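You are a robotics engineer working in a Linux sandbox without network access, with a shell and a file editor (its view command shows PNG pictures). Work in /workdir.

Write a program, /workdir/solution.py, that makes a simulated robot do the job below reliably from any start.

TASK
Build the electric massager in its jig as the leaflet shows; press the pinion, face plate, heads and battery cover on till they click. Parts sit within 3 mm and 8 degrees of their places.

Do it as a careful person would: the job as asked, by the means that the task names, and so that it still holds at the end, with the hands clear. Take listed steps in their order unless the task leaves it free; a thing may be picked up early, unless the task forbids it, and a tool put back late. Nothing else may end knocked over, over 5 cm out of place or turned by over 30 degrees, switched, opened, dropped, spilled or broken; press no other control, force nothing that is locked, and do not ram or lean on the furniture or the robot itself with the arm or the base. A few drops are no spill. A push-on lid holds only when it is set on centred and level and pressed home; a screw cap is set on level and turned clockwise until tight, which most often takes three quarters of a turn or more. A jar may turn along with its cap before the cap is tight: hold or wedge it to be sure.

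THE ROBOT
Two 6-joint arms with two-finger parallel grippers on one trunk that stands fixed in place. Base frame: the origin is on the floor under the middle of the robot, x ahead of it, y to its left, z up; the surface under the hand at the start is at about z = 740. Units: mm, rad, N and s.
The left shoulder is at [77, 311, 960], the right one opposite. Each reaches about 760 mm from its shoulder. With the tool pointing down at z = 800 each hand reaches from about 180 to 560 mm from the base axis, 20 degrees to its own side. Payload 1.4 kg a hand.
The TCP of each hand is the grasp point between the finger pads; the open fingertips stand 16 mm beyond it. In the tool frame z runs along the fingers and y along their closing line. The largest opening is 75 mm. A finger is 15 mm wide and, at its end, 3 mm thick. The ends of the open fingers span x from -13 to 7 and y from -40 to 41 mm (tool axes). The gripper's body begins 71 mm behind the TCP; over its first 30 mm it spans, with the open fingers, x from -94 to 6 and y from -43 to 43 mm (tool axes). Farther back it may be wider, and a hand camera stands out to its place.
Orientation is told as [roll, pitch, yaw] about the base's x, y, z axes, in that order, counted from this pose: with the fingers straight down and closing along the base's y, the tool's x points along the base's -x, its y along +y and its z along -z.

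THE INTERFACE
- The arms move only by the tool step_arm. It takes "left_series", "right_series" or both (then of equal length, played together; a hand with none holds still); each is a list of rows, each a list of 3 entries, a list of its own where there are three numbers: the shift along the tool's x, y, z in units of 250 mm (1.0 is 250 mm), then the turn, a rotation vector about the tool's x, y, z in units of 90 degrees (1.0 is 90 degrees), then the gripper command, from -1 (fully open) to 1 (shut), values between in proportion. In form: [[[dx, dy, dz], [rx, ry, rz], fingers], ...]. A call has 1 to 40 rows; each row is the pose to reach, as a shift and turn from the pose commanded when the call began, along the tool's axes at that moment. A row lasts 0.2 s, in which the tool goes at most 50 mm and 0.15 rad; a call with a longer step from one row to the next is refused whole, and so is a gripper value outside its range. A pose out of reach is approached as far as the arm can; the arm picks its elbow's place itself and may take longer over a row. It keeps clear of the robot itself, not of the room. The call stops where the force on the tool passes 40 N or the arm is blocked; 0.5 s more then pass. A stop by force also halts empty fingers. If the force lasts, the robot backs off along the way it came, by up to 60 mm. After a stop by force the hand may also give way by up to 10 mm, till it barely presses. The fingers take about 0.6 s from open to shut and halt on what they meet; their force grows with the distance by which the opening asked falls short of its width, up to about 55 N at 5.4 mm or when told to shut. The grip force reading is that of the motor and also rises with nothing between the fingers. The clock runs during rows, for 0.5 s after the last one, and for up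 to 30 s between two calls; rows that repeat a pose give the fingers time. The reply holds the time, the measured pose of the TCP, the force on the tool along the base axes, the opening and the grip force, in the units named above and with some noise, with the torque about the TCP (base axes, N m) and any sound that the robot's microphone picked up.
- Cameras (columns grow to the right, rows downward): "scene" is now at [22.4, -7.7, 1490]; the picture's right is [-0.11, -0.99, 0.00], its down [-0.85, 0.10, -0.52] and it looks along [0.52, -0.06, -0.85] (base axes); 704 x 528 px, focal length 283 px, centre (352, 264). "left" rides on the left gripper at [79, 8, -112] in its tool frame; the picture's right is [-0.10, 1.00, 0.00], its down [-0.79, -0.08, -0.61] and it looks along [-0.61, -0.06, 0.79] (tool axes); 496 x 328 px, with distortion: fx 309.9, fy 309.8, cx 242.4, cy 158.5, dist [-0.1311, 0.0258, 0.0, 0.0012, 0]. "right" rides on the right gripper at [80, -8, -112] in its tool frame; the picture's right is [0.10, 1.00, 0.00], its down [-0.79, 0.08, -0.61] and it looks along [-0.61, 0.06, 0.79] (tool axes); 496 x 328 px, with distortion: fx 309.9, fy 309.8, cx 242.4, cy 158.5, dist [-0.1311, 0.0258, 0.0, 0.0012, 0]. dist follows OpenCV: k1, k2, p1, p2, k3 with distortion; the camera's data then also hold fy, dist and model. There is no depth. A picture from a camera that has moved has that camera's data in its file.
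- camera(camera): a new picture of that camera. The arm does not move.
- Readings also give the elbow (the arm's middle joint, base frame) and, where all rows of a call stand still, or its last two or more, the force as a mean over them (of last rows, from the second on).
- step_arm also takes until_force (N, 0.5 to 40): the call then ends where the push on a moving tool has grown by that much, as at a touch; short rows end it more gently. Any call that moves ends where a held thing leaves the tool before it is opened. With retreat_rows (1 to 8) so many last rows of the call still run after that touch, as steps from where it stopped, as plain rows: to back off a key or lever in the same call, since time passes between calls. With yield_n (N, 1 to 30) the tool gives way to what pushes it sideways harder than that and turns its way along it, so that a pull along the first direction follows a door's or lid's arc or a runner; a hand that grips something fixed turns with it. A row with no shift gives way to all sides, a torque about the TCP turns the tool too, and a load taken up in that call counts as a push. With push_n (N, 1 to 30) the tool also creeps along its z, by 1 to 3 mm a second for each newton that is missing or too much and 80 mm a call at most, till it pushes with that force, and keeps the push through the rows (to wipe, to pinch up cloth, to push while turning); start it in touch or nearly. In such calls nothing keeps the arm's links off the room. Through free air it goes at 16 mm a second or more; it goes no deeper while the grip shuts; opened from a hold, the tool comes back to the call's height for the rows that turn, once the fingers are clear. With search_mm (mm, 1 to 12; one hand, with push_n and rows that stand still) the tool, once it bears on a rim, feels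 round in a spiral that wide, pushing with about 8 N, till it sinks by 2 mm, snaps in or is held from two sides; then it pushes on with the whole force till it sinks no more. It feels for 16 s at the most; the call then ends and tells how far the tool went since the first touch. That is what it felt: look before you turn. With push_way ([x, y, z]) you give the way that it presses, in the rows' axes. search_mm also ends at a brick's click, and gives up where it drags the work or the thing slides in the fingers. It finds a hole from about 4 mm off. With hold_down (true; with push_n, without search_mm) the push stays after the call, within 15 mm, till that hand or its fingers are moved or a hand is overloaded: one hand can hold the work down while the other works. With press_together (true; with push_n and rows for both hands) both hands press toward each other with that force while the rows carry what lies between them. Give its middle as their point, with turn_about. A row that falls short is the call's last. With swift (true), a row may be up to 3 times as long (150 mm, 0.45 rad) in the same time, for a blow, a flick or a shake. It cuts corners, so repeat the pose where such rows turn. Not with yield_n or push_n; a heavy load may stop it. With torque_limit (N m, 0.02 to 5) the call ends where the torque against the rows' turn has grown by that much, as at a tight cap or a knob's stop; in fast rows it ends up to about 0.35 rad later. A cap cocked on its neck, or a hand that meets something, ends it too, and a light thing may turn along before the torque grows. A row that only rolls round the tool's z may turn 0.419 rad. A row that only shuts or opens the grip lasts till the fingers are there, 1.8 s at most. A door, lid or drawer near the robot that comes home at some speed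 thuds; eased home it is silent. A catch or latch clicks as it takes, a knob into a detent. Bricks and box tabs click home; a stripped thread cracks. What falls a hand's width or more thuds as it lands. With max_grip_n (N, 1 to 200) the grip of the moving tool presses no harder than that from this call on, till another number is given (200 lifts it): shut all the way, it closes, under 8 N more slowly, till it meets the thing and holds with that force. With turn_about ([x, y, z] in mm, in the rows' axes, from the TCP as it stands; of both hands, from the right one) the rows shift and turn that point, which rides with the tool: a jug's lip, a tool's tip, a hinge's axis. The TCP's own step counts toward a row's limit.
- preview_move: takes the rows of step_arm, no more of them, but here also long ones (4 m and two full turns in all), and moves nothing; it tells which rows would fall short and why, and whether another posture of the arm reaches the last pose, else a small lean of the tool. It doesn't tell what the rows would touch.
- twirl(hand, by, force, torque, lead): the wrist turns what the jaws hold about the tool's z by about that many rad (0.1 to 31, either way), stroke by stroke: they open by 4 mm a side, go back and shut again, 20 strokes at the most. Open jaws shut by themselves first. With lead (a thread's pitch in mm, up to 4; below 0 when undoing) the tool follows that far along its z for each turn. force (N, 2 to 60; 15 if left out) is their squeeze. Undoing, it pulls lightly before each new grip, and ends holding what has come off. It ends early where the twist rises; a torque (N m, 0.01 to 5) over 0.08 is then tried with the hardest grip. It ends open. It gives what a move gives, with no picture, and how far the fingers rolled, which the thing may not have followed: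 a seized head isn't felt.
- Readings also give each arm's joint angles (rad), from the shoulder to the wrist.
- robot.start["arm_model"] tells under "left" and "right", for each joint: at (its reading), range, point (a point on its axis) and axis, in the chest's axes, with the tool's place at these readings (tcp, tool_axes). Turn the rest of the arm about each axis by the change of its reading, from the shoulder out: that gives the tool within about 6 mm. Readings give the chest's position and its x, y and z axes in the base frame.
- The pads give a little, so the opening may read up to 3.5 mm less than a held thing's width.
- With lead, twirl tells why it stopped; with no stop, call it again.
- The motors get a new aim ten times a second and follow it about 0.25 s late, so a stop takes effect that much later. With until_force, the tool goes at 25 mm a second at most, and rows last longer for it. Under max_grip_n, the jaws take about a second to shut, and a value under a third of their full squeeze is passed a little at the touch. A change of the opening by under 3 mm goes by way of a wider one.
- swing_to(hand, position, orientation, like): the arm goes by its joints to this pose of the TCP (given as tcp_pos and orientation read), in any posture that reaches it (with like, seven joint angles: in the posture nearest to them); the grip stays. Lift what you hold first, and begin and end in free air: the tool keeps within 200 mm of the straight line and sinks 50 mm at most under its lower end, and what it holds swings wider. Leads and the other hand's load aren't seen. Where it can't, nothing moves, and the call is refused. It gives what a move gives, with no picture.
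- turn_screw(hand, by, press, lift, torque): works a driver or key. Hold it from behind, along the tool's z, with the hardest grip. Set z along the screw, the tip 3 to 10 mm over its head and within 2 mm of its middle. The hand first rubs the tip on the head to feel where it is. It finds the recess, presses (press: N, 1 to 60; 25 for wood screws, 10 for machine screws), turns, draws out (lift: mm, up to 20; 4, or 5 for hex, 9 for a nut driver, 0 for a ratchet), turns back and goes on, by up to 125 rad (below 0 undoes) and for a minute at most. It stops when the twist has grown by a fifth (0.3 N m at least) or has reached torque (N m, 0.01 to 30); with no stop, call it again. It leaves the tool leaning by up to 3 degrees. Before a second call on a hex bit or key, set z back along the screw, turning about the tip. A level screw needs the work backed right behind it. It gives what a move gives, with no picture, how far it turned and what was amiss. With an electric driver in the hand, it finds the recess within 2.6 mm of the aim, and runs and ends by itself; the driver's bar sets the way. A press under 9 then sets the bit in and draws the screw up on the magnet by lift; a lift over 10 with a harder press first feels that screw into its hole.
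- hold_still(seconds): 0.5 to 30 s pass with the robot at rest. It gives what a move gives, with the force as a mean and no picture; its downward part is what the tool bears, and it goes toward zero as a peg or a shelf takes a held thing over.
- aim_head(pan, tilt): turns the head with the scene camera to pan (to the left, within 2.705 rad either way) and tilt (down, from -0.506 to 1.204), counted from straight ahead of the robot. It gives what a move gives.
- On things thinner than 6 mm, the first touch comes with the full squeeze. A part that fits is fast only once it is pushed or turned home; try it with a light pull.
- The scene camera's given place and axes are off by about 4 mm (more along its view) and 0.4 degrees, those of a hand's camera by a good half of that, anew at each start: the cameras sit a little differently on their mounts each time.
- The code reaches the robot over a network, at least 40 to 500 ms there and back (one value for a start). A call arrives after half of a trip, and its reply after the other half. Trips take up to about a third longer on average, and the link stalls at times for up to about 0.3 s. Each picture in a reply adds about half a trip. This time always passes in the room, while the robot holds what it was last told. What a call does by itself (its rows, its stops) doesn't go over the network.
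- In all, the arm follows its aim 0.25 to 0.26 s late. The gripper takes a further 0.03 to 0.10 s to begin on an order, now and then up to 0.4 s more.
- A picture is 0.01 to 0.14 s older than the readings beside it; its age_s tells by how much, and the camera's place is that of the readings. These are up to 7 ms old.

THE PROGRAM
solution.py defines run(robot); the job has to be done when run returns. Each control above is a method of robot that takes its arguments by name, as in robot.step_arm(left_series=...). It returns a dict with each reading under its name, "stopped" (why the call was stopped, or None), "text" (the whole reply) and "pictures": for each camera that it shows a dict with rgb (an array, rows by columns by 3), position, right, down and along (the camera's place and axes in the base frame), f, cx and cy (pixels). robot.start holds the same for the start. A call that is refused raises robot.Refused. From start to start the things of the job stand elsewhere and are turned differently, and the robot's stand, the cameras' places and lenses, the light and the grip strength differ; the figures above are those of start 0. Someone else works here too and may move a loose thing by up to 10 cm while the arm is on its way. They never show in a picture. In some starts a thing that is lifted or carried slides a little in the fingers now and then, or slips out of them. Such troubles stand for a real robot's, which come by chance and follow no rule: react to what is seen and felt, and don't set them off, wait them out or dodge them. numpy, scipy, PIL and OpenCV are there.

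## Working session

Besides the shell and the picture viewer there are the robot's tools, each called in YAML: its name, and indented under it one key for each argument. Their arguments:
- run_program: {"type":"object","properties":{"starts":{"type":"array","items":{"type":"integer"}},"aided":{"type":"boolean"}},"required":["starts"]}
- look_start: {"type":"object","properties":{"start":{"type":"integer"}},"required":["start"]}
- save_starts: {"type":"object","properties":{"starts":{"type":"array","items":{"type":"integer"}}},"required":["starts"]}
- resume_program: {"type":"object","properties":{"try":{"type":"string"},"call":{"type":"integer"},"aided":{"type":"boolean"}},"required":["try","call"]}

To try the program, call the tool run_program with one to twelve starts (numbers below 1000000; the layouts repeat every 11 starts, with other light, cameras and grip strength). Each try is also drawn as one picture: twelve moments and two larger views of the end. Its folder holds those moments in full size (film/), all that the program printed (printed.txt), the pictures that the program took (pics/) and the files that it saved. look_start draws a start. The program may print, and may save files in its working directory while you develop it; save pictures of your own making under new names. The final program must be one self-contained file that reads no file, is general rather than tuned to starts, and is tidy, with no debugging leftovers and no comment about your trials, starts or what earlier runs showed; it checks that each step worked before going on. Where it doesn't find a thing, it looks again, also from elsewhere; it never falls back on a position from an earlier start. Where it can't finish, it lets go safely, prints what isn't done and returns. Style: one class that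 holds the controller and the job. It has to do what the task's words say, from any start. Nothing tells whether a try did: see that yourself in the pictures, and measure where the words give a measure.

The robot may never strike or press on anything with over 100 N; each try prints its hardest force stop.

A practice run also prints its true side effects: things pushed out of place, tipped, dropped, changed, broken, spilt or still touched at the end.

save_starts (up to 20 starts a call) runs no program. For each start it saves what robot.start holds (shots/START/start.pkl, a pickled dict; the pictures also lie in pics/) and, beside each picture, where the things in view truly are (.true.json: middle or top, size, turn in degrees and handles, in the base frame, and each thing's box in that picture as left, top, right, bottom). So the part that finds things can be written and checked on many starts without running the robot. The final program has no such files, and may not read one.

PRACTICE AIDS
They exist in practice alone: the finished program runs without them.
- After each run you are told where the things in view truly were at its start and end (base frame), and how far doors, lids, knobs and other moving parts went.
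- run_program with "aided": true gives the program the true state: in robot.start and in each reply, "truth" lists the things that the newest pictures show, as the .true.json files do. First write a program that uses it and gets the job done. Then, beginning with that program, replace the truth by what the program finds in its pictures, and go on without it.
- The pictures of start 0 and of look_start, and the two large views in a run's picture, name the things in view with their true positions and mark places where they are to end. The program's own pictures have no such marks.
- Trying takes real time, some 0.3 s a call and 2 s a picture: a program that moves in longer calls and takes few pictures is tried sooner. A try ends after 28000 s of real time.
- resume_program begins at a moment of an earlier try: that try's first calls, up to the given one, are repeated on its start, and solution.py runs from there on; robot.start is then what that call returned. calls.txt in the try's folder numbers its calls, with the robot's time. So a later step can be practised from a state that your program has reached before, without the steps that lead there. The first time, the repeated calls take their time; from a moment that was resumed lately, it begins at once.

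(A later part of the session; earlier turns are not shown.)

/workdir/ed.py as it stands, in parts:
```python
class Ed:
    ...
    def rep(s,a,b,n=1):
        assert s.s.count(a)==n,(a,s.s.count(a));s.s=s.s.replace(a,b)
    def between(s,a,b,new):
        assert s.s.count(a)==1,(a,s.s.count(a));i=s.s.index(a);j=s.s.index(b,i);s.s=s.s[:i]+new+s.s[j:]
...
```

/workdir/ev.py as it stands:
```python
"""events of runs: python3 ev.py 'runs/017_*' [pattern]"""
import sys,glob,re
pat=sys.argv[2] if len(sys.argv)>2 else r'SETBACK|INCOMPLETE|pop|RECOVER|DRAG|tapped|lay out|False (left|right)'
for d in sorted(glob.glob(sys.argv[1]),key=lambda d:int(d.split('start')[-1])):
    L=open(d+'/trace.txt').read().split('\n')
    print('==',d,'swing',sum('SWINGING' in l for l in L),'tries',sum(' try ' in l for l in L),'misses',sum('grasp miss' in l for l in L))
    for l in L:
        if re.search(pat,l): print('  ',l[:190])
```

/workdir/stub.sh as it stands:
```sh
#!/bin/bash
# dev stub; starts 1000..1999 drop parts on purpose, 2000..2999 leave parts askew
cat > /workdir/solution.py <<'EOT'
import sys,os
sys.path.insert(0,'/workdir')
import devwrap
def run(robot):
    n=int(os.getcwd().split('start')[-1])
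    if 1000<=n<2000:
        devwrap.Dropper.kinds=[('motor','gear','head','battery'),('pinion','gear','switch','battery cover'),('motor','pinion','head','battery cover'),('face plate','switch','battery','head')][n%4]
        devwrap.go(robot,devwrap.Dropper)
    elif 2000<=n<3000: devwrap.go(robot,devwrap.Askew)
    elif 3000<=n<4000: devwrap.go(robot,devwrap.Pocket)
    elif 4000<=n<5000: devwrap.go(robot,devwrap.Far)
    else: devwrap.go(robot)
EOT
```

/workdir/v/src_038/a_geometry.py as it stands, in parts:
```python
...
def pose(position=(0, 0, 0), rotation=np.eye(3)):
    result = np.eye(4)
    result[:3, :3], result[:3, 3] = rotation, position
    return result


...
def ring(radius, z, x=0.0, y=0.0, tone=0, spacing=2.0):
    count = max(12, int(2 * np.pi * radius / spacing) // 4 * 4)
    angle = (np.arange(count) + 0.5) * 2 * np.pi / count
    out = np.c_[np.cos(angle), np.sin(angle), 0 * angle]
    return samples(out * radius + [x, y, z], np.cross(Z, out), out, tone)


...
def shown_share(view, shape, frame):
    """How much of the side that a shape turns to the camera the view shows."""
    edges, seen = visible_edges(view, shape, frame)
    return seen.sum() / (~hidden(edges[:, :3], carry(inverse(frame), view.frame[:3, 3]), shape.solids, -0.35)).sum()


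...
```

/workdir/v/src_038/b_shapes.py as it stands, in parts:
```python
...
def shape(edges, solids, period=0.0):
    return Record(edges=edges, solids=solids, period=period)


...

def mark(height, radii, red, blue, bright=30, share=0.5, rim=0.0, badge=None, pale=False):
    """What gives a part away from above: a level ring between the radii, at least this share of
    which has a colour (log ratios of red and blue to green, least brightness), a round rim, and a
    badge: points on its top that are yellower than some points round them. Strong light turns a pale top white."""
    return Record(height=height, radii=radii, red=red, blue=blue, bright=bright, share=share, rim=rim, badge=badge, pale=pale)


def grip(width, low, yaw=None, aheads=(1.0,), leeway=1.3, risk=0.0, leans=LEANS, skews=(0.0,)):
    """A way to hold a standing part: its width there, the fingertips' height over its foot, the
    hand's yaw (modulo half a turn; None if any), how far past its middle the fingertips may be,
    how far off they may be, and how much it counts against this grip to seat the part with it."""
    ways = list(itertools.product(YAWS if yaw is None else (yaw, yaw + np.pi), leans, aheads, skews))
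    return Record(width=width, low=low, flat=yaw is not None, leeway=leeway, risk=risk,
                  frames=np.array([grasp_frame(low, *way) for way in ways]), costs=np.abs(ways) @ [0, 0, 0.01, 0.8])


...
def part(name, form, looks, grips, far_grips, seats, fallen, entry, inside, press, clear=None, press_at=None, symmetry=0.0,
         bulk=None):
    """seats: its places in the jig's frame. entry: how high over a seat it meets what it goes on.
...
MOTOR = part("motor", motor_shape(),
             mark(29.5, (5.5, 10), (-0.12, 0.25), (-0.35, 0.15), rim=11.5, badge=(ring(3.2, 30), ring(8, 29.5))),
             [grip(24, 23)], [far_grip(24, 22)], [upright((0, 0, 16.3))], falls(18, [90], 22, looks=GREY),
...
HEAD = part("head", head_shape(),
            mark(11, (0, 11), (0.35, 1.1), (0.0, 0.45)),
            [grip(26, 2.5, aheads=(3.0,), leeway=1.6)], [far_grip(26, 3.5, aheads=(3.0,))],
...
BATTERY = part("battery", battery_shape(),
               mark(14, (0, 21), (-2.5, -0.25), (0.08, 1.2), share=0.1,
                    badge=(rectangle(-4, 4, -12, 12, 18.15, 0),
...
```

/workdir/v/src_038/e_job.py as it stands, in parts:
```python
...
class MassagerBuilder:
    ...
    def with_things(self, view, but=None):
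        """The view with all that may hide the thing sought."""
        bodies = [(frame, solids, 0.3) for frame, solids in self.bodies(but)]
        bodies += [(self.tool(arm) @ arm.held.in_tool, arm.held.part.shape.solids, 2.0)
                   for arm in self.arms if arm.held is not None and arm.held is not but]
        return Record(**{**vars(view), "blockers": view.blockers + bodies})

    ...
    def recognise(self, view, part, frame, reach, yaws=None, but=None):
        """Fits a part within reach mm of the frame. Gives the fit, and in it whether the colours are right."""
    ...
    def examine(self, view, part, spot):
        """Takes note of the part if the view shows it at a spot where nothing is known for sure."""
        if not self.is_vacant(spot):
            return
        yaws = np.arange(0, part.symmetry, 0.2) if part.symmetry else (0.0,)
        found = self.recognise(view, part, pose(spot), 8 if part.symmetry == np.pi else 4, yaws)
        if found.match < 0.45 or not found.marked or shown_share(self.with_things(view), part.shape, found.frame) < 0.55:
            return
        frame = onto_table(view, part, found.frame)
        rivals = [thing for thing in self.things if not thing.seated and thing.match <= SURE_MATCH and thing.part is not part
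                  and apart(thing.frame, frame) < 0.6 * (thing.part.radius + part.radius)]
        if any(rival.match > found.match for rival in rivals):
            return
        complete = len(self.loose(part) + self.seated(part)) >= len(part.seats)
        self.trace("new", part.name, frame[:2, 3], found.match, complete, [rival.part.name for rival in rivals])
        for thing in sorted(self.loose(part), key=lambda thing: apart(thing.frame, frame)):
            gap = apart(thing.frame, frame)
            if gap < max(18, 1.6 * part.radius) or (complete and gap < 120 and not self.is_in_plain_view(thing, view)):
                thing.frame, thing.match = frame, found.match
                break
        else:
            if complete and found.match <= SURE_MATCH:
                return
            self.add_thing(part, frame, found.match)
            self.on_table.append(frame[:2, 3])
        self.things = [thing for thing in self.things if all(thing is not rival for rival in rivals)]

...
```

```bash
cd /workdir && cat core.py | head -20; (OMP_NUM_THREADS=1 python3 tstock.py 'dump/03[23]*' 0 > v/a0.txt & OMP_NUM_THREADS=1 python3 tstock.py 'dump/03[23]*' 1 > v/a1.txt; wait)
python3 - <<'EOF'
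from ed import Ed
with Ed('e_job.py') as e:
    e.rep("""        yaws = np.arange(0, part.symmetry, 0.2) if part.symmetry else (0.0,)
        found = self.recognise(view, part, pose(spot), 8 if part.symmetry == np.pi else 4, yaws)
        if found.match < 0.45 or not found.marked or shown_share(self.with_things(view), part.shape, found.frame) < 0.55:
            return
""","""        yaws = np.arange(0, part.shape.period + 0.01, 0.2)
        found = self.recognise(view, part, pose(spot), 8 if part.symmetry == np.pi else 4, yaws)
        shown = shown_share(self.with_things(view), part.shape, found.frame)
        if found.match < part.mark.match or not found.marked or shown < 0.55:
            return
""")
with Ed('b_shapes.py') as e:
    e.between("def mark(","def grip(",'''def mark(height, radii, red, blue, bright=30, share=0.5, rim=0.0, badge=None, pale=False, match=0.45):
    """What gives a part away from above: a level ring between the radii, at least this share of
    which has a colour (log ratios of red and blue to green, least brightness), a round rim, and a
    badge: points on its top that are yellower than some points round them. Strong light turns a pale top white.
    The rarer the colour, the less of the outline has to match."""
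    return Record(height=height, radii=radii, red=red, blue=blue, bright=bright, share=share, rim=rim, badge=badge,
                  pale=pale, match=match)


''')
    e.rep("badge=(ring(3.2, 30), ring(8, 29.5))),","badge=(ring(3.2, 30), ring(8, 29.5)), match=0.42),")
    e.rep("mark(11, (0, 11), (0.35, 1.1), (0.0, 0.45)),","mark(11, (0, 11), (0.35, 1.1), (0.0, 0.45), match=0.36),")
    e.rep("(0.08, 1.2), share=0.1,","(0.08, 1.2), share=0.1, match=0.38,")
EOF
grep -n -A9 "^def mark" src/b_shapes.py; grep -n -B1 -A3 "^def grip" src/b_shapes.py
(OMP_NUM_THREADS=1 python3 tstock.py 'dump/03[23]*' 0 > v/b0.txt & OMP_NUM_THREADS=1 python3 tstock.py 'dump/03[23]*' 1 > v/b1.txt; wait)
for x in a b; do cat v/${x}0.txt v/${x}1.txt | sort | cut -c1-260; echo; done
```

```text
import glob
for f in sorted(glob.glob('/workdir/src/*.py')): exec(compile(open(f).read(),f,'exec'))
np.set_printoptions(precision=2,suppress=True,linewidth=190)
280:def mark(height, radii, red, blue, bright=30, share=0.5, rim=0.0, badge=None, pale=False, match=0.45):
281-    """What gives a part away from above: a level ring between the radii, at least this share of
282-    which has a colour (log ratios of red and blue to green, least brightness), a round rim, and a
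283-    badge: points on its top that are yellower than some points round them. Strong light turns a pale top white.
284-    The rarer the colour, the less of the outline has to match."""
285-    return Record(height=height, radii=radii, red=red, blue=blue, bright=bright, share=share, rim=rim, badge=badge,
286-                  pale=pale, match=match)
287-
288-
289-def grip(width, low, yaw=None, aheads=(1.0,), leeway=1.3, risk=0.0, leans=LEANS, skews=(0.0,)):
288-
289:def grip(width, low, yaw=None, aheads=(1.0,), leeway=1.3, risk=0.0, leans=LEANS, skews=(0.0,)):
290-    """A way to hold a standing part: its width there, the fingertips' height over its foot, the
291-    hand's yaw (modulo half a turn; None if any), how far past its middle the fingertips may be,
292-    how far off they may be, and how much it counts against this grip to seat the part with it."""
032_start68 39 cpu 12 ghosts [('switch', '[641.0 487.3]', '0.60')] missing [] unsure [('switch', '0.60')] []
032_start75 None cpu 23 ghosts [] missing [('battery cover', '[569.0 -296.0]')] unsure [] []
032_start77 54 cpu 21 ghosts [('head', '[545.5 -288.8]', '0.70')] missing [] unsure [] []
032_start78 50 cpu 21 ghosts [] missing [] unsure [('head', '0.59')] []
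032_start79 47 cpu 18 ghosts [('switch', '[649.5 490.3]', '0.73')] missing [] unsure [] []
032_start80 51 cpu 20 ghosts [] missing [] unsure [] []
032_start81 53 cpu 21 ghosts [] missing [] unsure [('head', '0.50'), ('motor', '0.47')] []
032_start82 None cpu 25 ghosts [] missing [('switch', '[563.0 391.0]')] unsure [('pinion', '0.49')] []
032_start83 59 cpu 34 ghosts [] missing [] unsure [] ['new face plate [363.2 -291.8] 0.78 False [battery cover]']
032_start84 47 cpu 18 ghosts [] missing [] unsure [] []
032_start85 50 cpu 24 ghosts [] missing [] unsure [] []
032_start86 50 cpu 17 ghosts [] missing [] unsure [] []
033_start87 45 cpu 18 ghosts [] missing [] unsure [('motor', '0.59')] ['new switch [434.7 209.8] 0.50 False [head]', 'new head [430.1 205.6] 0.72 False [switch]']
033_start88 59 cpu 23 ghosts [('head', '[550.4 -292.4]', '0.61')] missing [] unsure [('head', '0.49')] []
033_start89 43 cpu 24 ghosts [] missing [] unsure [('battery', '0.57')] []
033_start90 48 cpu 17 ghosts [('switch', '[643.5 490.7]', '0.72')] missing [] unsure [('head', '0.52')] []
033_start91 50 cpu 18 ghosts [] missing [] unsure [] []
033_start92 60 cpu 27 ghosts [] missing [] unsure [('switch', '0.60'), ('head', '0.52')] []
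033_start93 87 cpu 35 ghosts [] missing [] unsure [('motor', '0.49')] []
033_start94 50 cpu 22 ghosts [] missing [] unsure [] []
033_start95 47 cpu 15 ghosts [] missing [] unsure [] []
033_start96 43 cpu 15 ghosts [] missing [] unsure [] []
033_start97 48 cpu 18 ghosts [] missing [] unsure [] []
033_start98 42 cpu 17 ghosts [] missing [] unsure [('head', '0.57')] ['new head [429.5 204.4] 0.66 False [switch]']

032_start68 39 cpu 14 ghosts [('switch', '[641.0 487.3]', '0.60')] missing [] unsure [('switch', '0.60')] []
032_start75 None cpu 20 ghosts [] missing [('battery cover', '[569.0 -296.0]')] unsure [] []
032_start77 54 cpu 16 ghosts [('head', '[545.4 -288.9]', '0.70')] missing [] unsure [] []
032_start78 43 cpu 14 ghosts [] missing [] unsure [('head', '0.47')] []
032_start79 47 cpu 19 ghosts [('switch', '[649.5 490.3]', '0.73')] missing [] unsure [] []
032_start80 51 cpu 20 ghosts [] missing [] unsure [] []
032_start81 53 cpu 21 ghosts [] missing [] unsure [('motor', '0.47')] []
032_start82 None cpu 24 ghosts [] missing [('switch', '[563.0 391.0]')] unsure [('pinion', '0.50')] []
032_start83 59 cpu 30 ghosts [] missing [] unsure [] ['new face plate [363.2 -291.8] 0.78 False [battery cover]']
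032_start84 47 cpu 15 ghosts [] missing [] unsure [] []
032_start85 50 cpu 21 ghosts [] missing [] unsure [] []
032_start86 50 cpu 16 ghosts [] missing [] unsure [] []
033_start87 45 cpu 15 ghosts [] missing [] unsure [('motor', '0.43')] []
033_start88 59 cpu 19 ghosts [('head', '[550.4 -292.4]', '0.62')] missing [] unsure [('head', '0.53')] []
033_start89 43 cpu 16 ghosts [] missing [] unsure [('battery', '0.57')] []
033_start90 48 cpu 15 ghosts [('switch', '[643.5 490.7]', '0.72')] missing [] unsure [] []
033_start91 50 cpu 14 ghosts [] missing [] unsure [] []
033_start92 46 cpu 17 ghosts [] missing [] unsure [] []
033_start93 45 cpu 14 ghosts [] missing [] unsure [('head', '0.56'), ('motor', '0.42')] []
033_start94 50 cpu 18 ghosts [] missing [] unsure [] []
033_start95 47 cpu 13 ghosts [] missing [] unsure [] []
033_start96 43 cpu 14 ghosts [] missing [] unsure [] []
033_start97 48 cpu 13 ghosts [] missing [] unsure [] []
033_start98 42 cpu 13 ghosts [] missing [] unsure [] ['new head [429.5 204.4] 0.67 False [switch]']
```

```bash
cd /workdir && for f in runs/03[2-6]*/trace.txt; do n=${f##*start}; n=${n%%/*}; if [ $n -lt 1000 ]; then grep -h "SETBACK" $f | sed -E 's/^ *[0-9]+ t[0-9]+ //'; fi; done | sort | uniq -c | sort -rn; ls -d runs/03[2-6]* | grep -v 'start[0-9]\{4\}' | wc -l; python3 ev.py 'runs/03[4-6]*' 'SETBACK|pop|tapped.* 3 $|DRAG|lay out' | cut -c1-200 | head -70
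```

```text
     13 SETBACK the gear isn't where it was 
      6 SETBACK the battery cover doesn't lie as it was thought to 
      4 SETBACK the battery cover isn't where it was 
      3 SETBACK the cover lies the other way round 
      3 SETBACK the battery isn't where it was 
      2 SETBACK the motor slipped out 
      2 SETBACK the motor isn't where it was 
      2 SETBACK the head isn't where it was 
      2 SETBACK the battery cover slipped out 
      1 SETBACK the switch isn't where it was 
      1 SETBACK the pinion isn't where it was 
      1 SETBACK the pinion isn't gripped well 
      1 SETBACK the hand doesn't get to the gear 
      1 SETBACK the hand doesn't get to the battery cover 
      1 SETBACK the gear is out of reach for this grasp 
      1 SETBACK the face plate isn't where it was 
      1 SETBACK the battery isn't gripped well 
52
== runs/034_start99 swing 1 tries 16 misses 20
== runs/034_start100 swing 1 tries 14 misses 22
   206 t498 SETBACK the head isn't where it was 
== runs/034_start101 swing 4 tries 14 misses 27
   346 t807 HEARD pop 
   355 t824 tapped face plate [0.87 1.2 -0.38] [-0.20 0.10 3.8] 3 
== runs/035_start102 swing 8 tries 14 misses 23
   150 t341 DRAG right [-99.0 -14.0 0.00] 55.0 0.97 
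   181 t426 SETBACK the head isn't where it was 
== runs/034_start102 swing 6 tries 6 misses 9
== runs/034_start103 swing 6 tries 14 misses 33
   108 t310 SETBACK the pinion isn't gripped well 
   351 t807 SETBACK the cover lies the other way round 
== runs/034_start104 swing 14 tries 17 misses 20
== runs/034_start105 swing 3 tries 15 misses 20
    45 t133 lay out battery True 
   292 t641 SETBACK the battery cover isn't where it was 
   297 t649 SETBACK the battery cover isn't where it was 
== runs/034_start106 swing 5 tries 19 misses 19
== runs/035_start107 swing 2 tries 16 misses 20
== runs/035_start108 swing 2 tries 15 misses 19
    52 t143 lay out switch False 
== runs/035_start109 swing 0 tries 16 misses 23
== runs/035_start110 swing 8 tries 17 misses 22
    92 t224 SETBACK the gear isn't where it was 
== runs/035_start111 swing 3 tries 14 misses 22
== runs/035_start112 swing 2 tries 14 misses 28
   355 t767 HEARD pop 
   364 t782 tapped face plate [0.51 1.2 -2.3] [-1.2 0.30 5.3] 3 
== runs/035_start113 swing 1 tries 14 misses 33
    51 t150 SETBACK the motor slipped out 
   185 t459 DRAG right [-99.0 -14.3 0.00] 55.0 1.0 
== runs/036_start114 swing 10 tries 17 misses 27
== runs/036_start115 swing 2 tries 16 misses 21
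   297 t660 SETBACK the battery cover isn't where it was 
   305 t677 SETBACK the cover lies the other way round 
== runs/036_start116 swing 0 tries 15 misses 28
    54 t168 lay out battery True 
   165 t408 SETBACK the hand doesn't get to the gear 
== runs/036_start117 swing 12 tries 15 misses 21
== runs/036_start118 swing 2 tries 15 misses 24
   132 t312 SETBACK the gear isn't where it was 
== runs/036_start119 swing 6 tries 14 misses 28
    52 t144 lay out head False 
   302 t715 SETBACK the battery cover slipped out 
   311 t739 SETBACK the battery cover isn't where it was 
== runs/036_start120 swing 3 tries 16 misses 25
   273 t617 SETBACK the battery isn't gripped well 
== runs/036_start121 swing 9 tries 17 misses 27
   285 t621 SETBACK the battery isn't where it was 
== runs/036_start122 swing 12 tries 15 misses 19
   267 t603 SETBACK the battery isn't where it was 
   272 t611 SETBACK the battery isn't where it was 
== runs/036_start123 swing 3 tries 16 misses 30
    69 t204 SETBACK the motor slipped out 
   117 t300 SETBACK the gear isn't where it was 
== runs/036_start134 swing 0 tries 14 misses 26
    65 t165 SETBACK the pinion isn't where it was 
== runs/036_start145 swing 6 tries 14 misses 28
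== runs/034_start2000 swing 28 tries 46 misses 31
    79 t200 SETBACK the motor slipped out 
   247 t528 SETBACK the gear won't go in 
   280 t598 SETBACK the gear isn't where it was 
== runs/034_start2001 swing 1 tries 16 misses 22
== runs/034_start2002 swing 14 tries 29 misses 60
   425 t876 SETBACK the switch won't go in 
== runs/034_start2003 swing 26 tries 22 misses 30
   208 t535 SETBACK the face plate isn't where it was 
== runs/035_start3001 swing 2 tries 13 misses 33
   153 t384 SETBACK the battery isn't where it was 
```

```bash
cd /workdir && python3 - <<'EOF'
import cv2,numpy as np,glob
ims=[]
for n in [132,133,156,124,125,126,127,128,129,130,131,135]:
    f=sorted(glob.glob(f'runs/038_start{n}/pics/0*_scene.png'))[1]
    im=cv2.imread(f)[40:400,100:620]
    im=cv2.resize(im,None,fx=0.78,fy=0.78,interpolation=cv2.INTER_AREA)
    cv2.putText(im,str(n),(3,14),0,0.5,(0,255,255),1);ims.append(im)
cv2.imwrite('v/m.png',np.vstack([np.hstack(ims[i:i+4]) for i in range(0,12,4)]))
EOF
```

```text
(no output)
```

View /workdir/v/m.png

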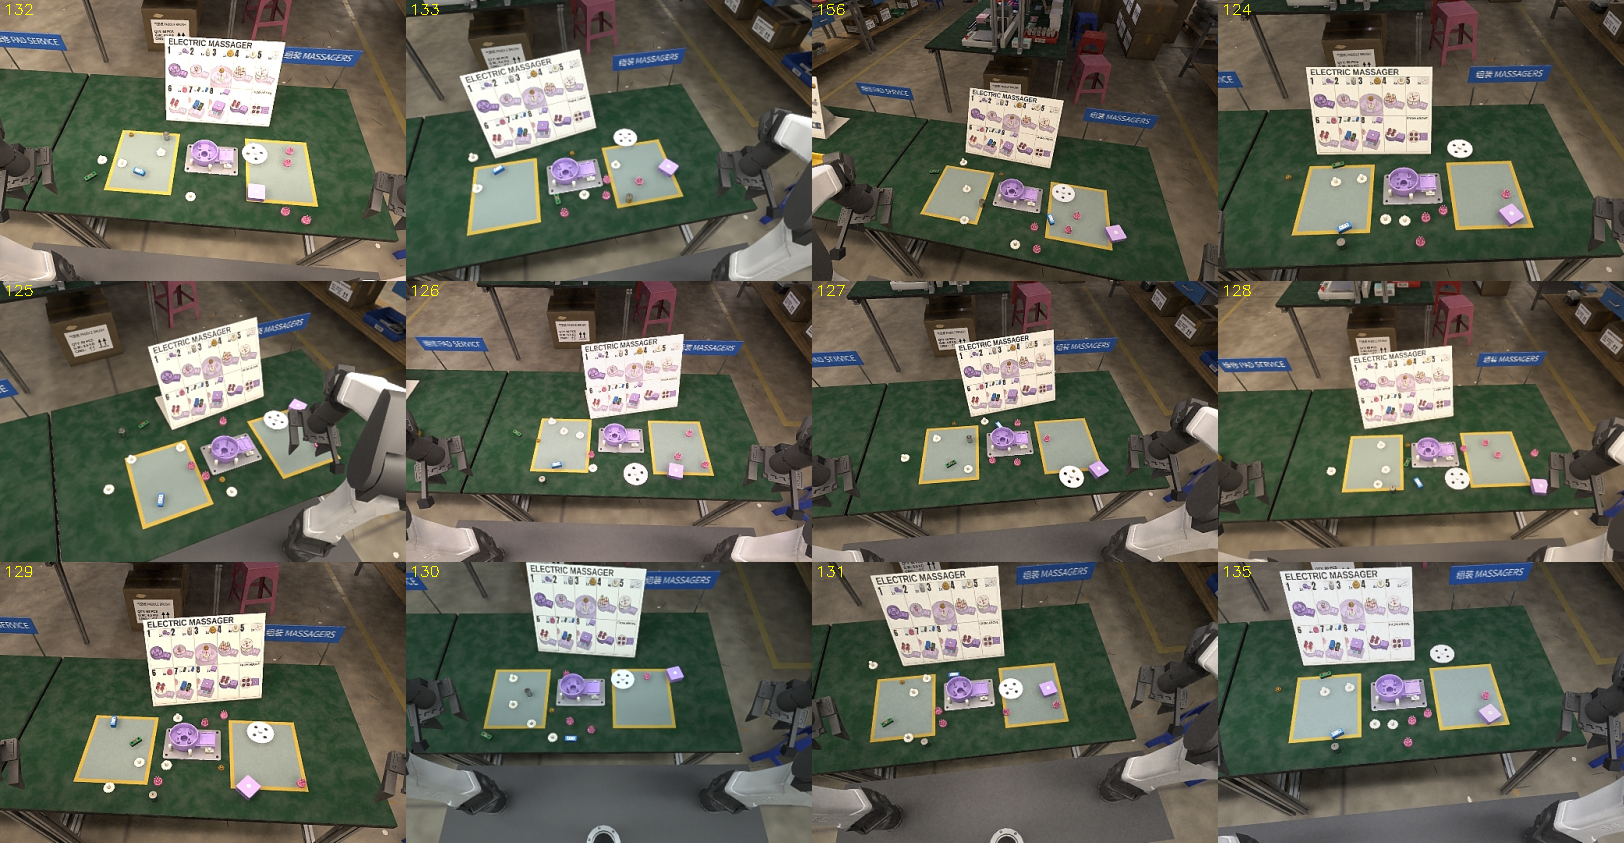

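```bash
cd /workdir && cat treach.py; echo ------; cat treach2.py; echo -----; cat tplan2.py
```

```text
from tplan import *
import collections
POOL=[]
for s in range(11):
    for t in T.things(s):
        if t['name'] in KIND: POOL.append((KIND[t['name']],np.array(t['centre'][:2])-T.JIG[s]))
LEFT=[MOTOR,GEAR,BATTERY,SWITCH,PINION]
B=[setup(s) for s in range(11)];LEAF=[(b.jig.copy(),b.leaflet) for b in B]
def sample(seed):
    g=np.random.default_rng(seed);s=int(g.integers(11));b=B[s]
    j=np.array(T.JIG[g.integers(11)])+50*np.array([g.choice([-1,0,0,0,1]),g.choice([-2,-1,0,1,2])]);j[0]=np.clip(j[0],440,590)
    b.jig=pose([j[0],j[1]+28,740]);sh=b.jig@inverse(LEAF[s][0]);b.leaflet=[(sh@f,so) for f,so in LEAF[s][1]]
    part=POOL[g.integers(len(POOL))][0];left=any(part is p for p in LEFT)
    pool=[d for p,d in POOL if any(p is q for q in LEFT)==left]
    while True:
        d=pool[g.integers(len(pool))]+g.normal(0,35,2);p=j+d
        reach=min(np.hypot(p[0]-60,p[1]-300),np.hypot(p[0]-60,p[1]+300))
        if p[0]<285 or reach>LIMIT+(part is PLATE)*30 or reach<250: continue
        if np.hypot(max(abs(d[0])-62,0),max(abs(d[1])-96,0))-part.radius<2: continue
        if any(clearance(carry(inverse(f),np.array([[*p,745]])),so).min()<part.radius+20 for f,so in b.leaflet): continue
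        break
    b.things=[];b.measured={};b.add_thing(part,upright([*p,740],g.uniform(0,6.28)),1.0)
    return b,b.things[0],j,d,reach
def graspable(b,t):
    src=upright(t.frame[:3,3],yaw_of(t.frame) if t.part.symmetry else 0.0);best=-99
    for hold in t.part.grips:
        for arm in b.arms:
            tools=src@hold.frames;a=b.appeal(arm,tools,1)
            for i in np.argsort(-a)[:np.isfinite(a).sum()]:
                best=max(best,b.hand_room(arm,tools[i],hold.width+PICK_PLAY,t))
                if best>2: return best
    return best
LIMIT=float(sys.argv[3]) if len(sys.argv)>3 else 690
if __name__=='__main__':
    n=0;out=[]
    for seed in range(int(sys.argv[1]),int(sys.argv[2])):
        b,t,j,d,reach=sample(seed);n+=1
        if reach<520 and np.linalg.norm(d)>170: continue
        r=graspable(b,t)
        if r<=1: out.append(r);print(seed,t.part.name,'jig',j,'d',d.round(),'reach',round(reach),'room',round(r,1),flush=True)
    print('none',sum(r<=0 for r in out),'tight',len(out),'of',n)
------
from treach import *
def far(width,low,yaws,aheads,rolls=(0,),flat=False):
    leans=[l for l in np.radians(np.arange(36,61,2)) if l<0.89+low/165]
    fr=[]
    for yaw,lean,ah,ro in itertools.product(yaws,leans,aheads,rolls):
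        f=grasp_frame(low,yaw,lean,ah)
        if ro:
            c=carry(f,FINGER_PAD);f=pose(c)@pose(0*Z,turn(np.radians(ro)*np.array([np.cos(yaw),np.sin(yaw),0])))@pose(-c)@f
        fr.append(f)
    return Record(width=width,low=low,frames=np.array(fr))
ALL=np.radians(np.arange(0,360,5))
def Y(c,sl): return np.radians([c+k+s for k in (0,180) for s in sl])
def sets(level):
    ro=(0,) if level<2 else (0,-8,8);big=(0,) if level<2 else (0,-8,8,-16,16);sl=(0,) if level<1 else (0,-10,10,-20,20)
    return {'motor':[far(24,23,ALL,(1,),big)],'gear':[far(12,17,ALL,(2,),big)],'pinion':[far(12,7.5,ALL,(1,),ro)],'head':[far(26,4,ALL,(3,),(0,))],
     'face plate':[far(16,12,ALL,(1,),ro)],'switch':[far(16,7,Y(90,sl),(1,-14),ro),far(42,7,Y(0,(0,)),(1,-3))],
     'battery':[far(18,12.5,Y(90,sl),(1,-14),ro),far(42,12,Y(0,(0,)),(1,-3))],'battery cover':[]}
def ok(b,t,holds,play):
    src=upright(t.frame[:3,3],yaw_of(t.frame) if t.part.symmetry else 0.0);best=-99
    for hold in holds:
        for arm in b.arms:
            tools=src@hold.frames;a=b.reach_ease(arm,tools)
            for i in np.argsort(-a)[:(a>0).sum()]:
                best=max(best,b.hand_room(arm,tools[i],hold.width+play,t))
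                if best>2: return best
    return best
S=[sets(k) for k in range(3)]
cases=[int(l.split()[0]) for f in ('v/tp_a.txt','v/tp_b.txt') for l in open(f) if l[0].isdigit()]
tot=np.zeros(4,int);t690=np.zeros(4,int)
for seed in cases:
    b,t,j,d,reach=sample(seed);r=[graspable(b,t)]+[ok(b,t,s[t.part.name],12) for s in S]
    bad=np.maximum.accumulate(r)<=0.5;tot+=bad;t690+=bad*(reach<690)
    if bad[1]: print(seed,t.part.name,j,d.round(),round(reach),np.round(r,1))
print(tot,t690)
-----
from tplan import *
BOX={'small motor':(-215,230,-180,400),'nylon gear':(-215,200,-170,450),'battery pack':(-215,150,-150,400),'switch module':(-215,240,0,460),'brass pinion':(-200,180,-120,440),'face plate':(-190,190,-330,-40),'massage head':(-215,160,-430,170),'battery cover':(-190,140,-400,-130)}
def synth(seed):
    g=np.random.default_rng(seed);s=int(g.integers(11));b=setup(s);j0=b.jig[:2,3].copy()
    jx=g.choice([440,490,540,540,590,590]);jy=g.choice([-314,-214,-164,-114,-64,-14,36,86,136,186])
    b.jig=pose([jx,jy+28,740]);sh=pose(np.r_[b.jig[:2,3]-j0,0]);b.leaflet=[(sh@f,so) for f,so in b.leaflet];b.things=[]
    for name,part in sorted(KIND.items(),key=lambda kv:-kv[1].radius):
        for _ in part.seats:
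            while True:
                a=BOX[name];p=np.array([jx+g.uniform(a[0],a[1]),jy+g.uniform(a[2],a[3])]);d=p-[jx,jy]
                reach=min(np.hypot(p[0]-60,p[1]-300),np.hypot(p[0]-60,p[1]+300))
                if p[0]<285 or reach>715 or reach<250: continue
                if np.hypot(max(abs(d[0])-62,0),max(abs(d[1])-96,0))-part.radius<0: continue
                if any(np.linalg.norm(p-t.frame[:2,3])-part.radius-t.part.radius<22 for t in b.things): continue
                if any(clearance(carry(inverse(f),np.array([[*p,745]])),so).min()<part.radius+25 for f,so in b.leaflet): continue
                break
            b.add_thing(part,upright([*p,740],g.uniform(0,6.28)),1.0)
    b.on_table=[b.jig[:2,3]]+[t.frame[:2,3] for t in b.things]
    return b,(jx,jy)
def run(seed):
    b,j=synth(seed);t0=time.time();out=[];bad=[]
    def sd(p): out.append(desc(p));p.thing.frame=p.goal;p.thing.relays+=1
    b.carry_out=sd;b.lay_out();out.append('|')
    views=[len(b.viewpoints(a,400)) for a in b.arms]
    for part in LEAFLET_ORDER:
        for seat in part.seats:
            for k in range(6):
                p=b.best_plan(part,b.jig@seat)
                if not p:
                    t=b.loose(part)[0];reach=np.linalg.norm((t.frame[:3,3]-b.nearest_arm(t.frame).base)[:2])
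                    c=None if part is PLATE and reach>600 else b.clearing_plan(t)
                    bad.append(f'{part.name} NONE at {(t.frame[:2,3]-j).round()} reach {reach:.0f} clear {desc(c) if c else None}')
                    if c: sd(c);continue
                    if part is PLATE and reach>600 and k==0:
                        t.frame=pose(unit((b.nearest_arm(t.frame).base-t.frame[:3,3])*[1,1,0])*70)@t.frame;continue
                    bad.append('FAIL');t.frame=b.jig@seat;t.seated=True;break
                if p.seated:
                    out.append(desc(p));p.thing.frame=b.jig@seat;p.thing.seated=True
                    if p.merit<0.9: bad.append('low '+desc(p))
                    break
                sd(p)
            else: bad.append('FAIL loop '+part.name);t=b.loose(part)[0];t.frame=b.jig@seat;t.seated=True
    print('==',seed,tuple(map(int,j)),'views',views,'moves',len(out)-1,'t',round(time.time()-t0),'; '.join(bad),flush=True)
    return out
if __name__=='__main__':
    for s in range(int(sys.argv[1]),int(sys.argv[2])): run(s)
```

```bash
cd /workdir && sed -i 's/for hold in t.part.grips:/for hold in t.part.grips+t.part.far_grips:/' treach.py && (OMP_NUM_THREADS=1 timeout 500 python3 treach.py 0 2800 670 > v/tr_a.txt & OMP_NUM_THREADS=1 timeout 500 python3 treach.py 0 2800 705 > v/tr_b.txt; wait); cat v/tr_a.txt; echo; cat v/tr_b.txt
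```

```text
11 pinion jig [540 -14] d [77. 28.] reach 626 room 0.5
2421 head jig [590  86] d [ 90. -38.] reach 669 room -0.3
none 1 tight 2 of 2800

11 pinion jig [540 -14] d [77. 28.] reach 626 room 0.5
930 motor jig [590  86] d [129. -24.] reach 701 room -0.4
2320 battery jig [590  36] d [113. -11.] reach 699 room -1.4
2421 head jig [590  86] d [ 90. -38.] reach 669 room -0.3
none 3 tight 4 of 2800
```

```bash
cd /workdir && rm -rf v/src_039 && cp -r src v/src_039 && ./stub.sh
```

```text
(no output)
```

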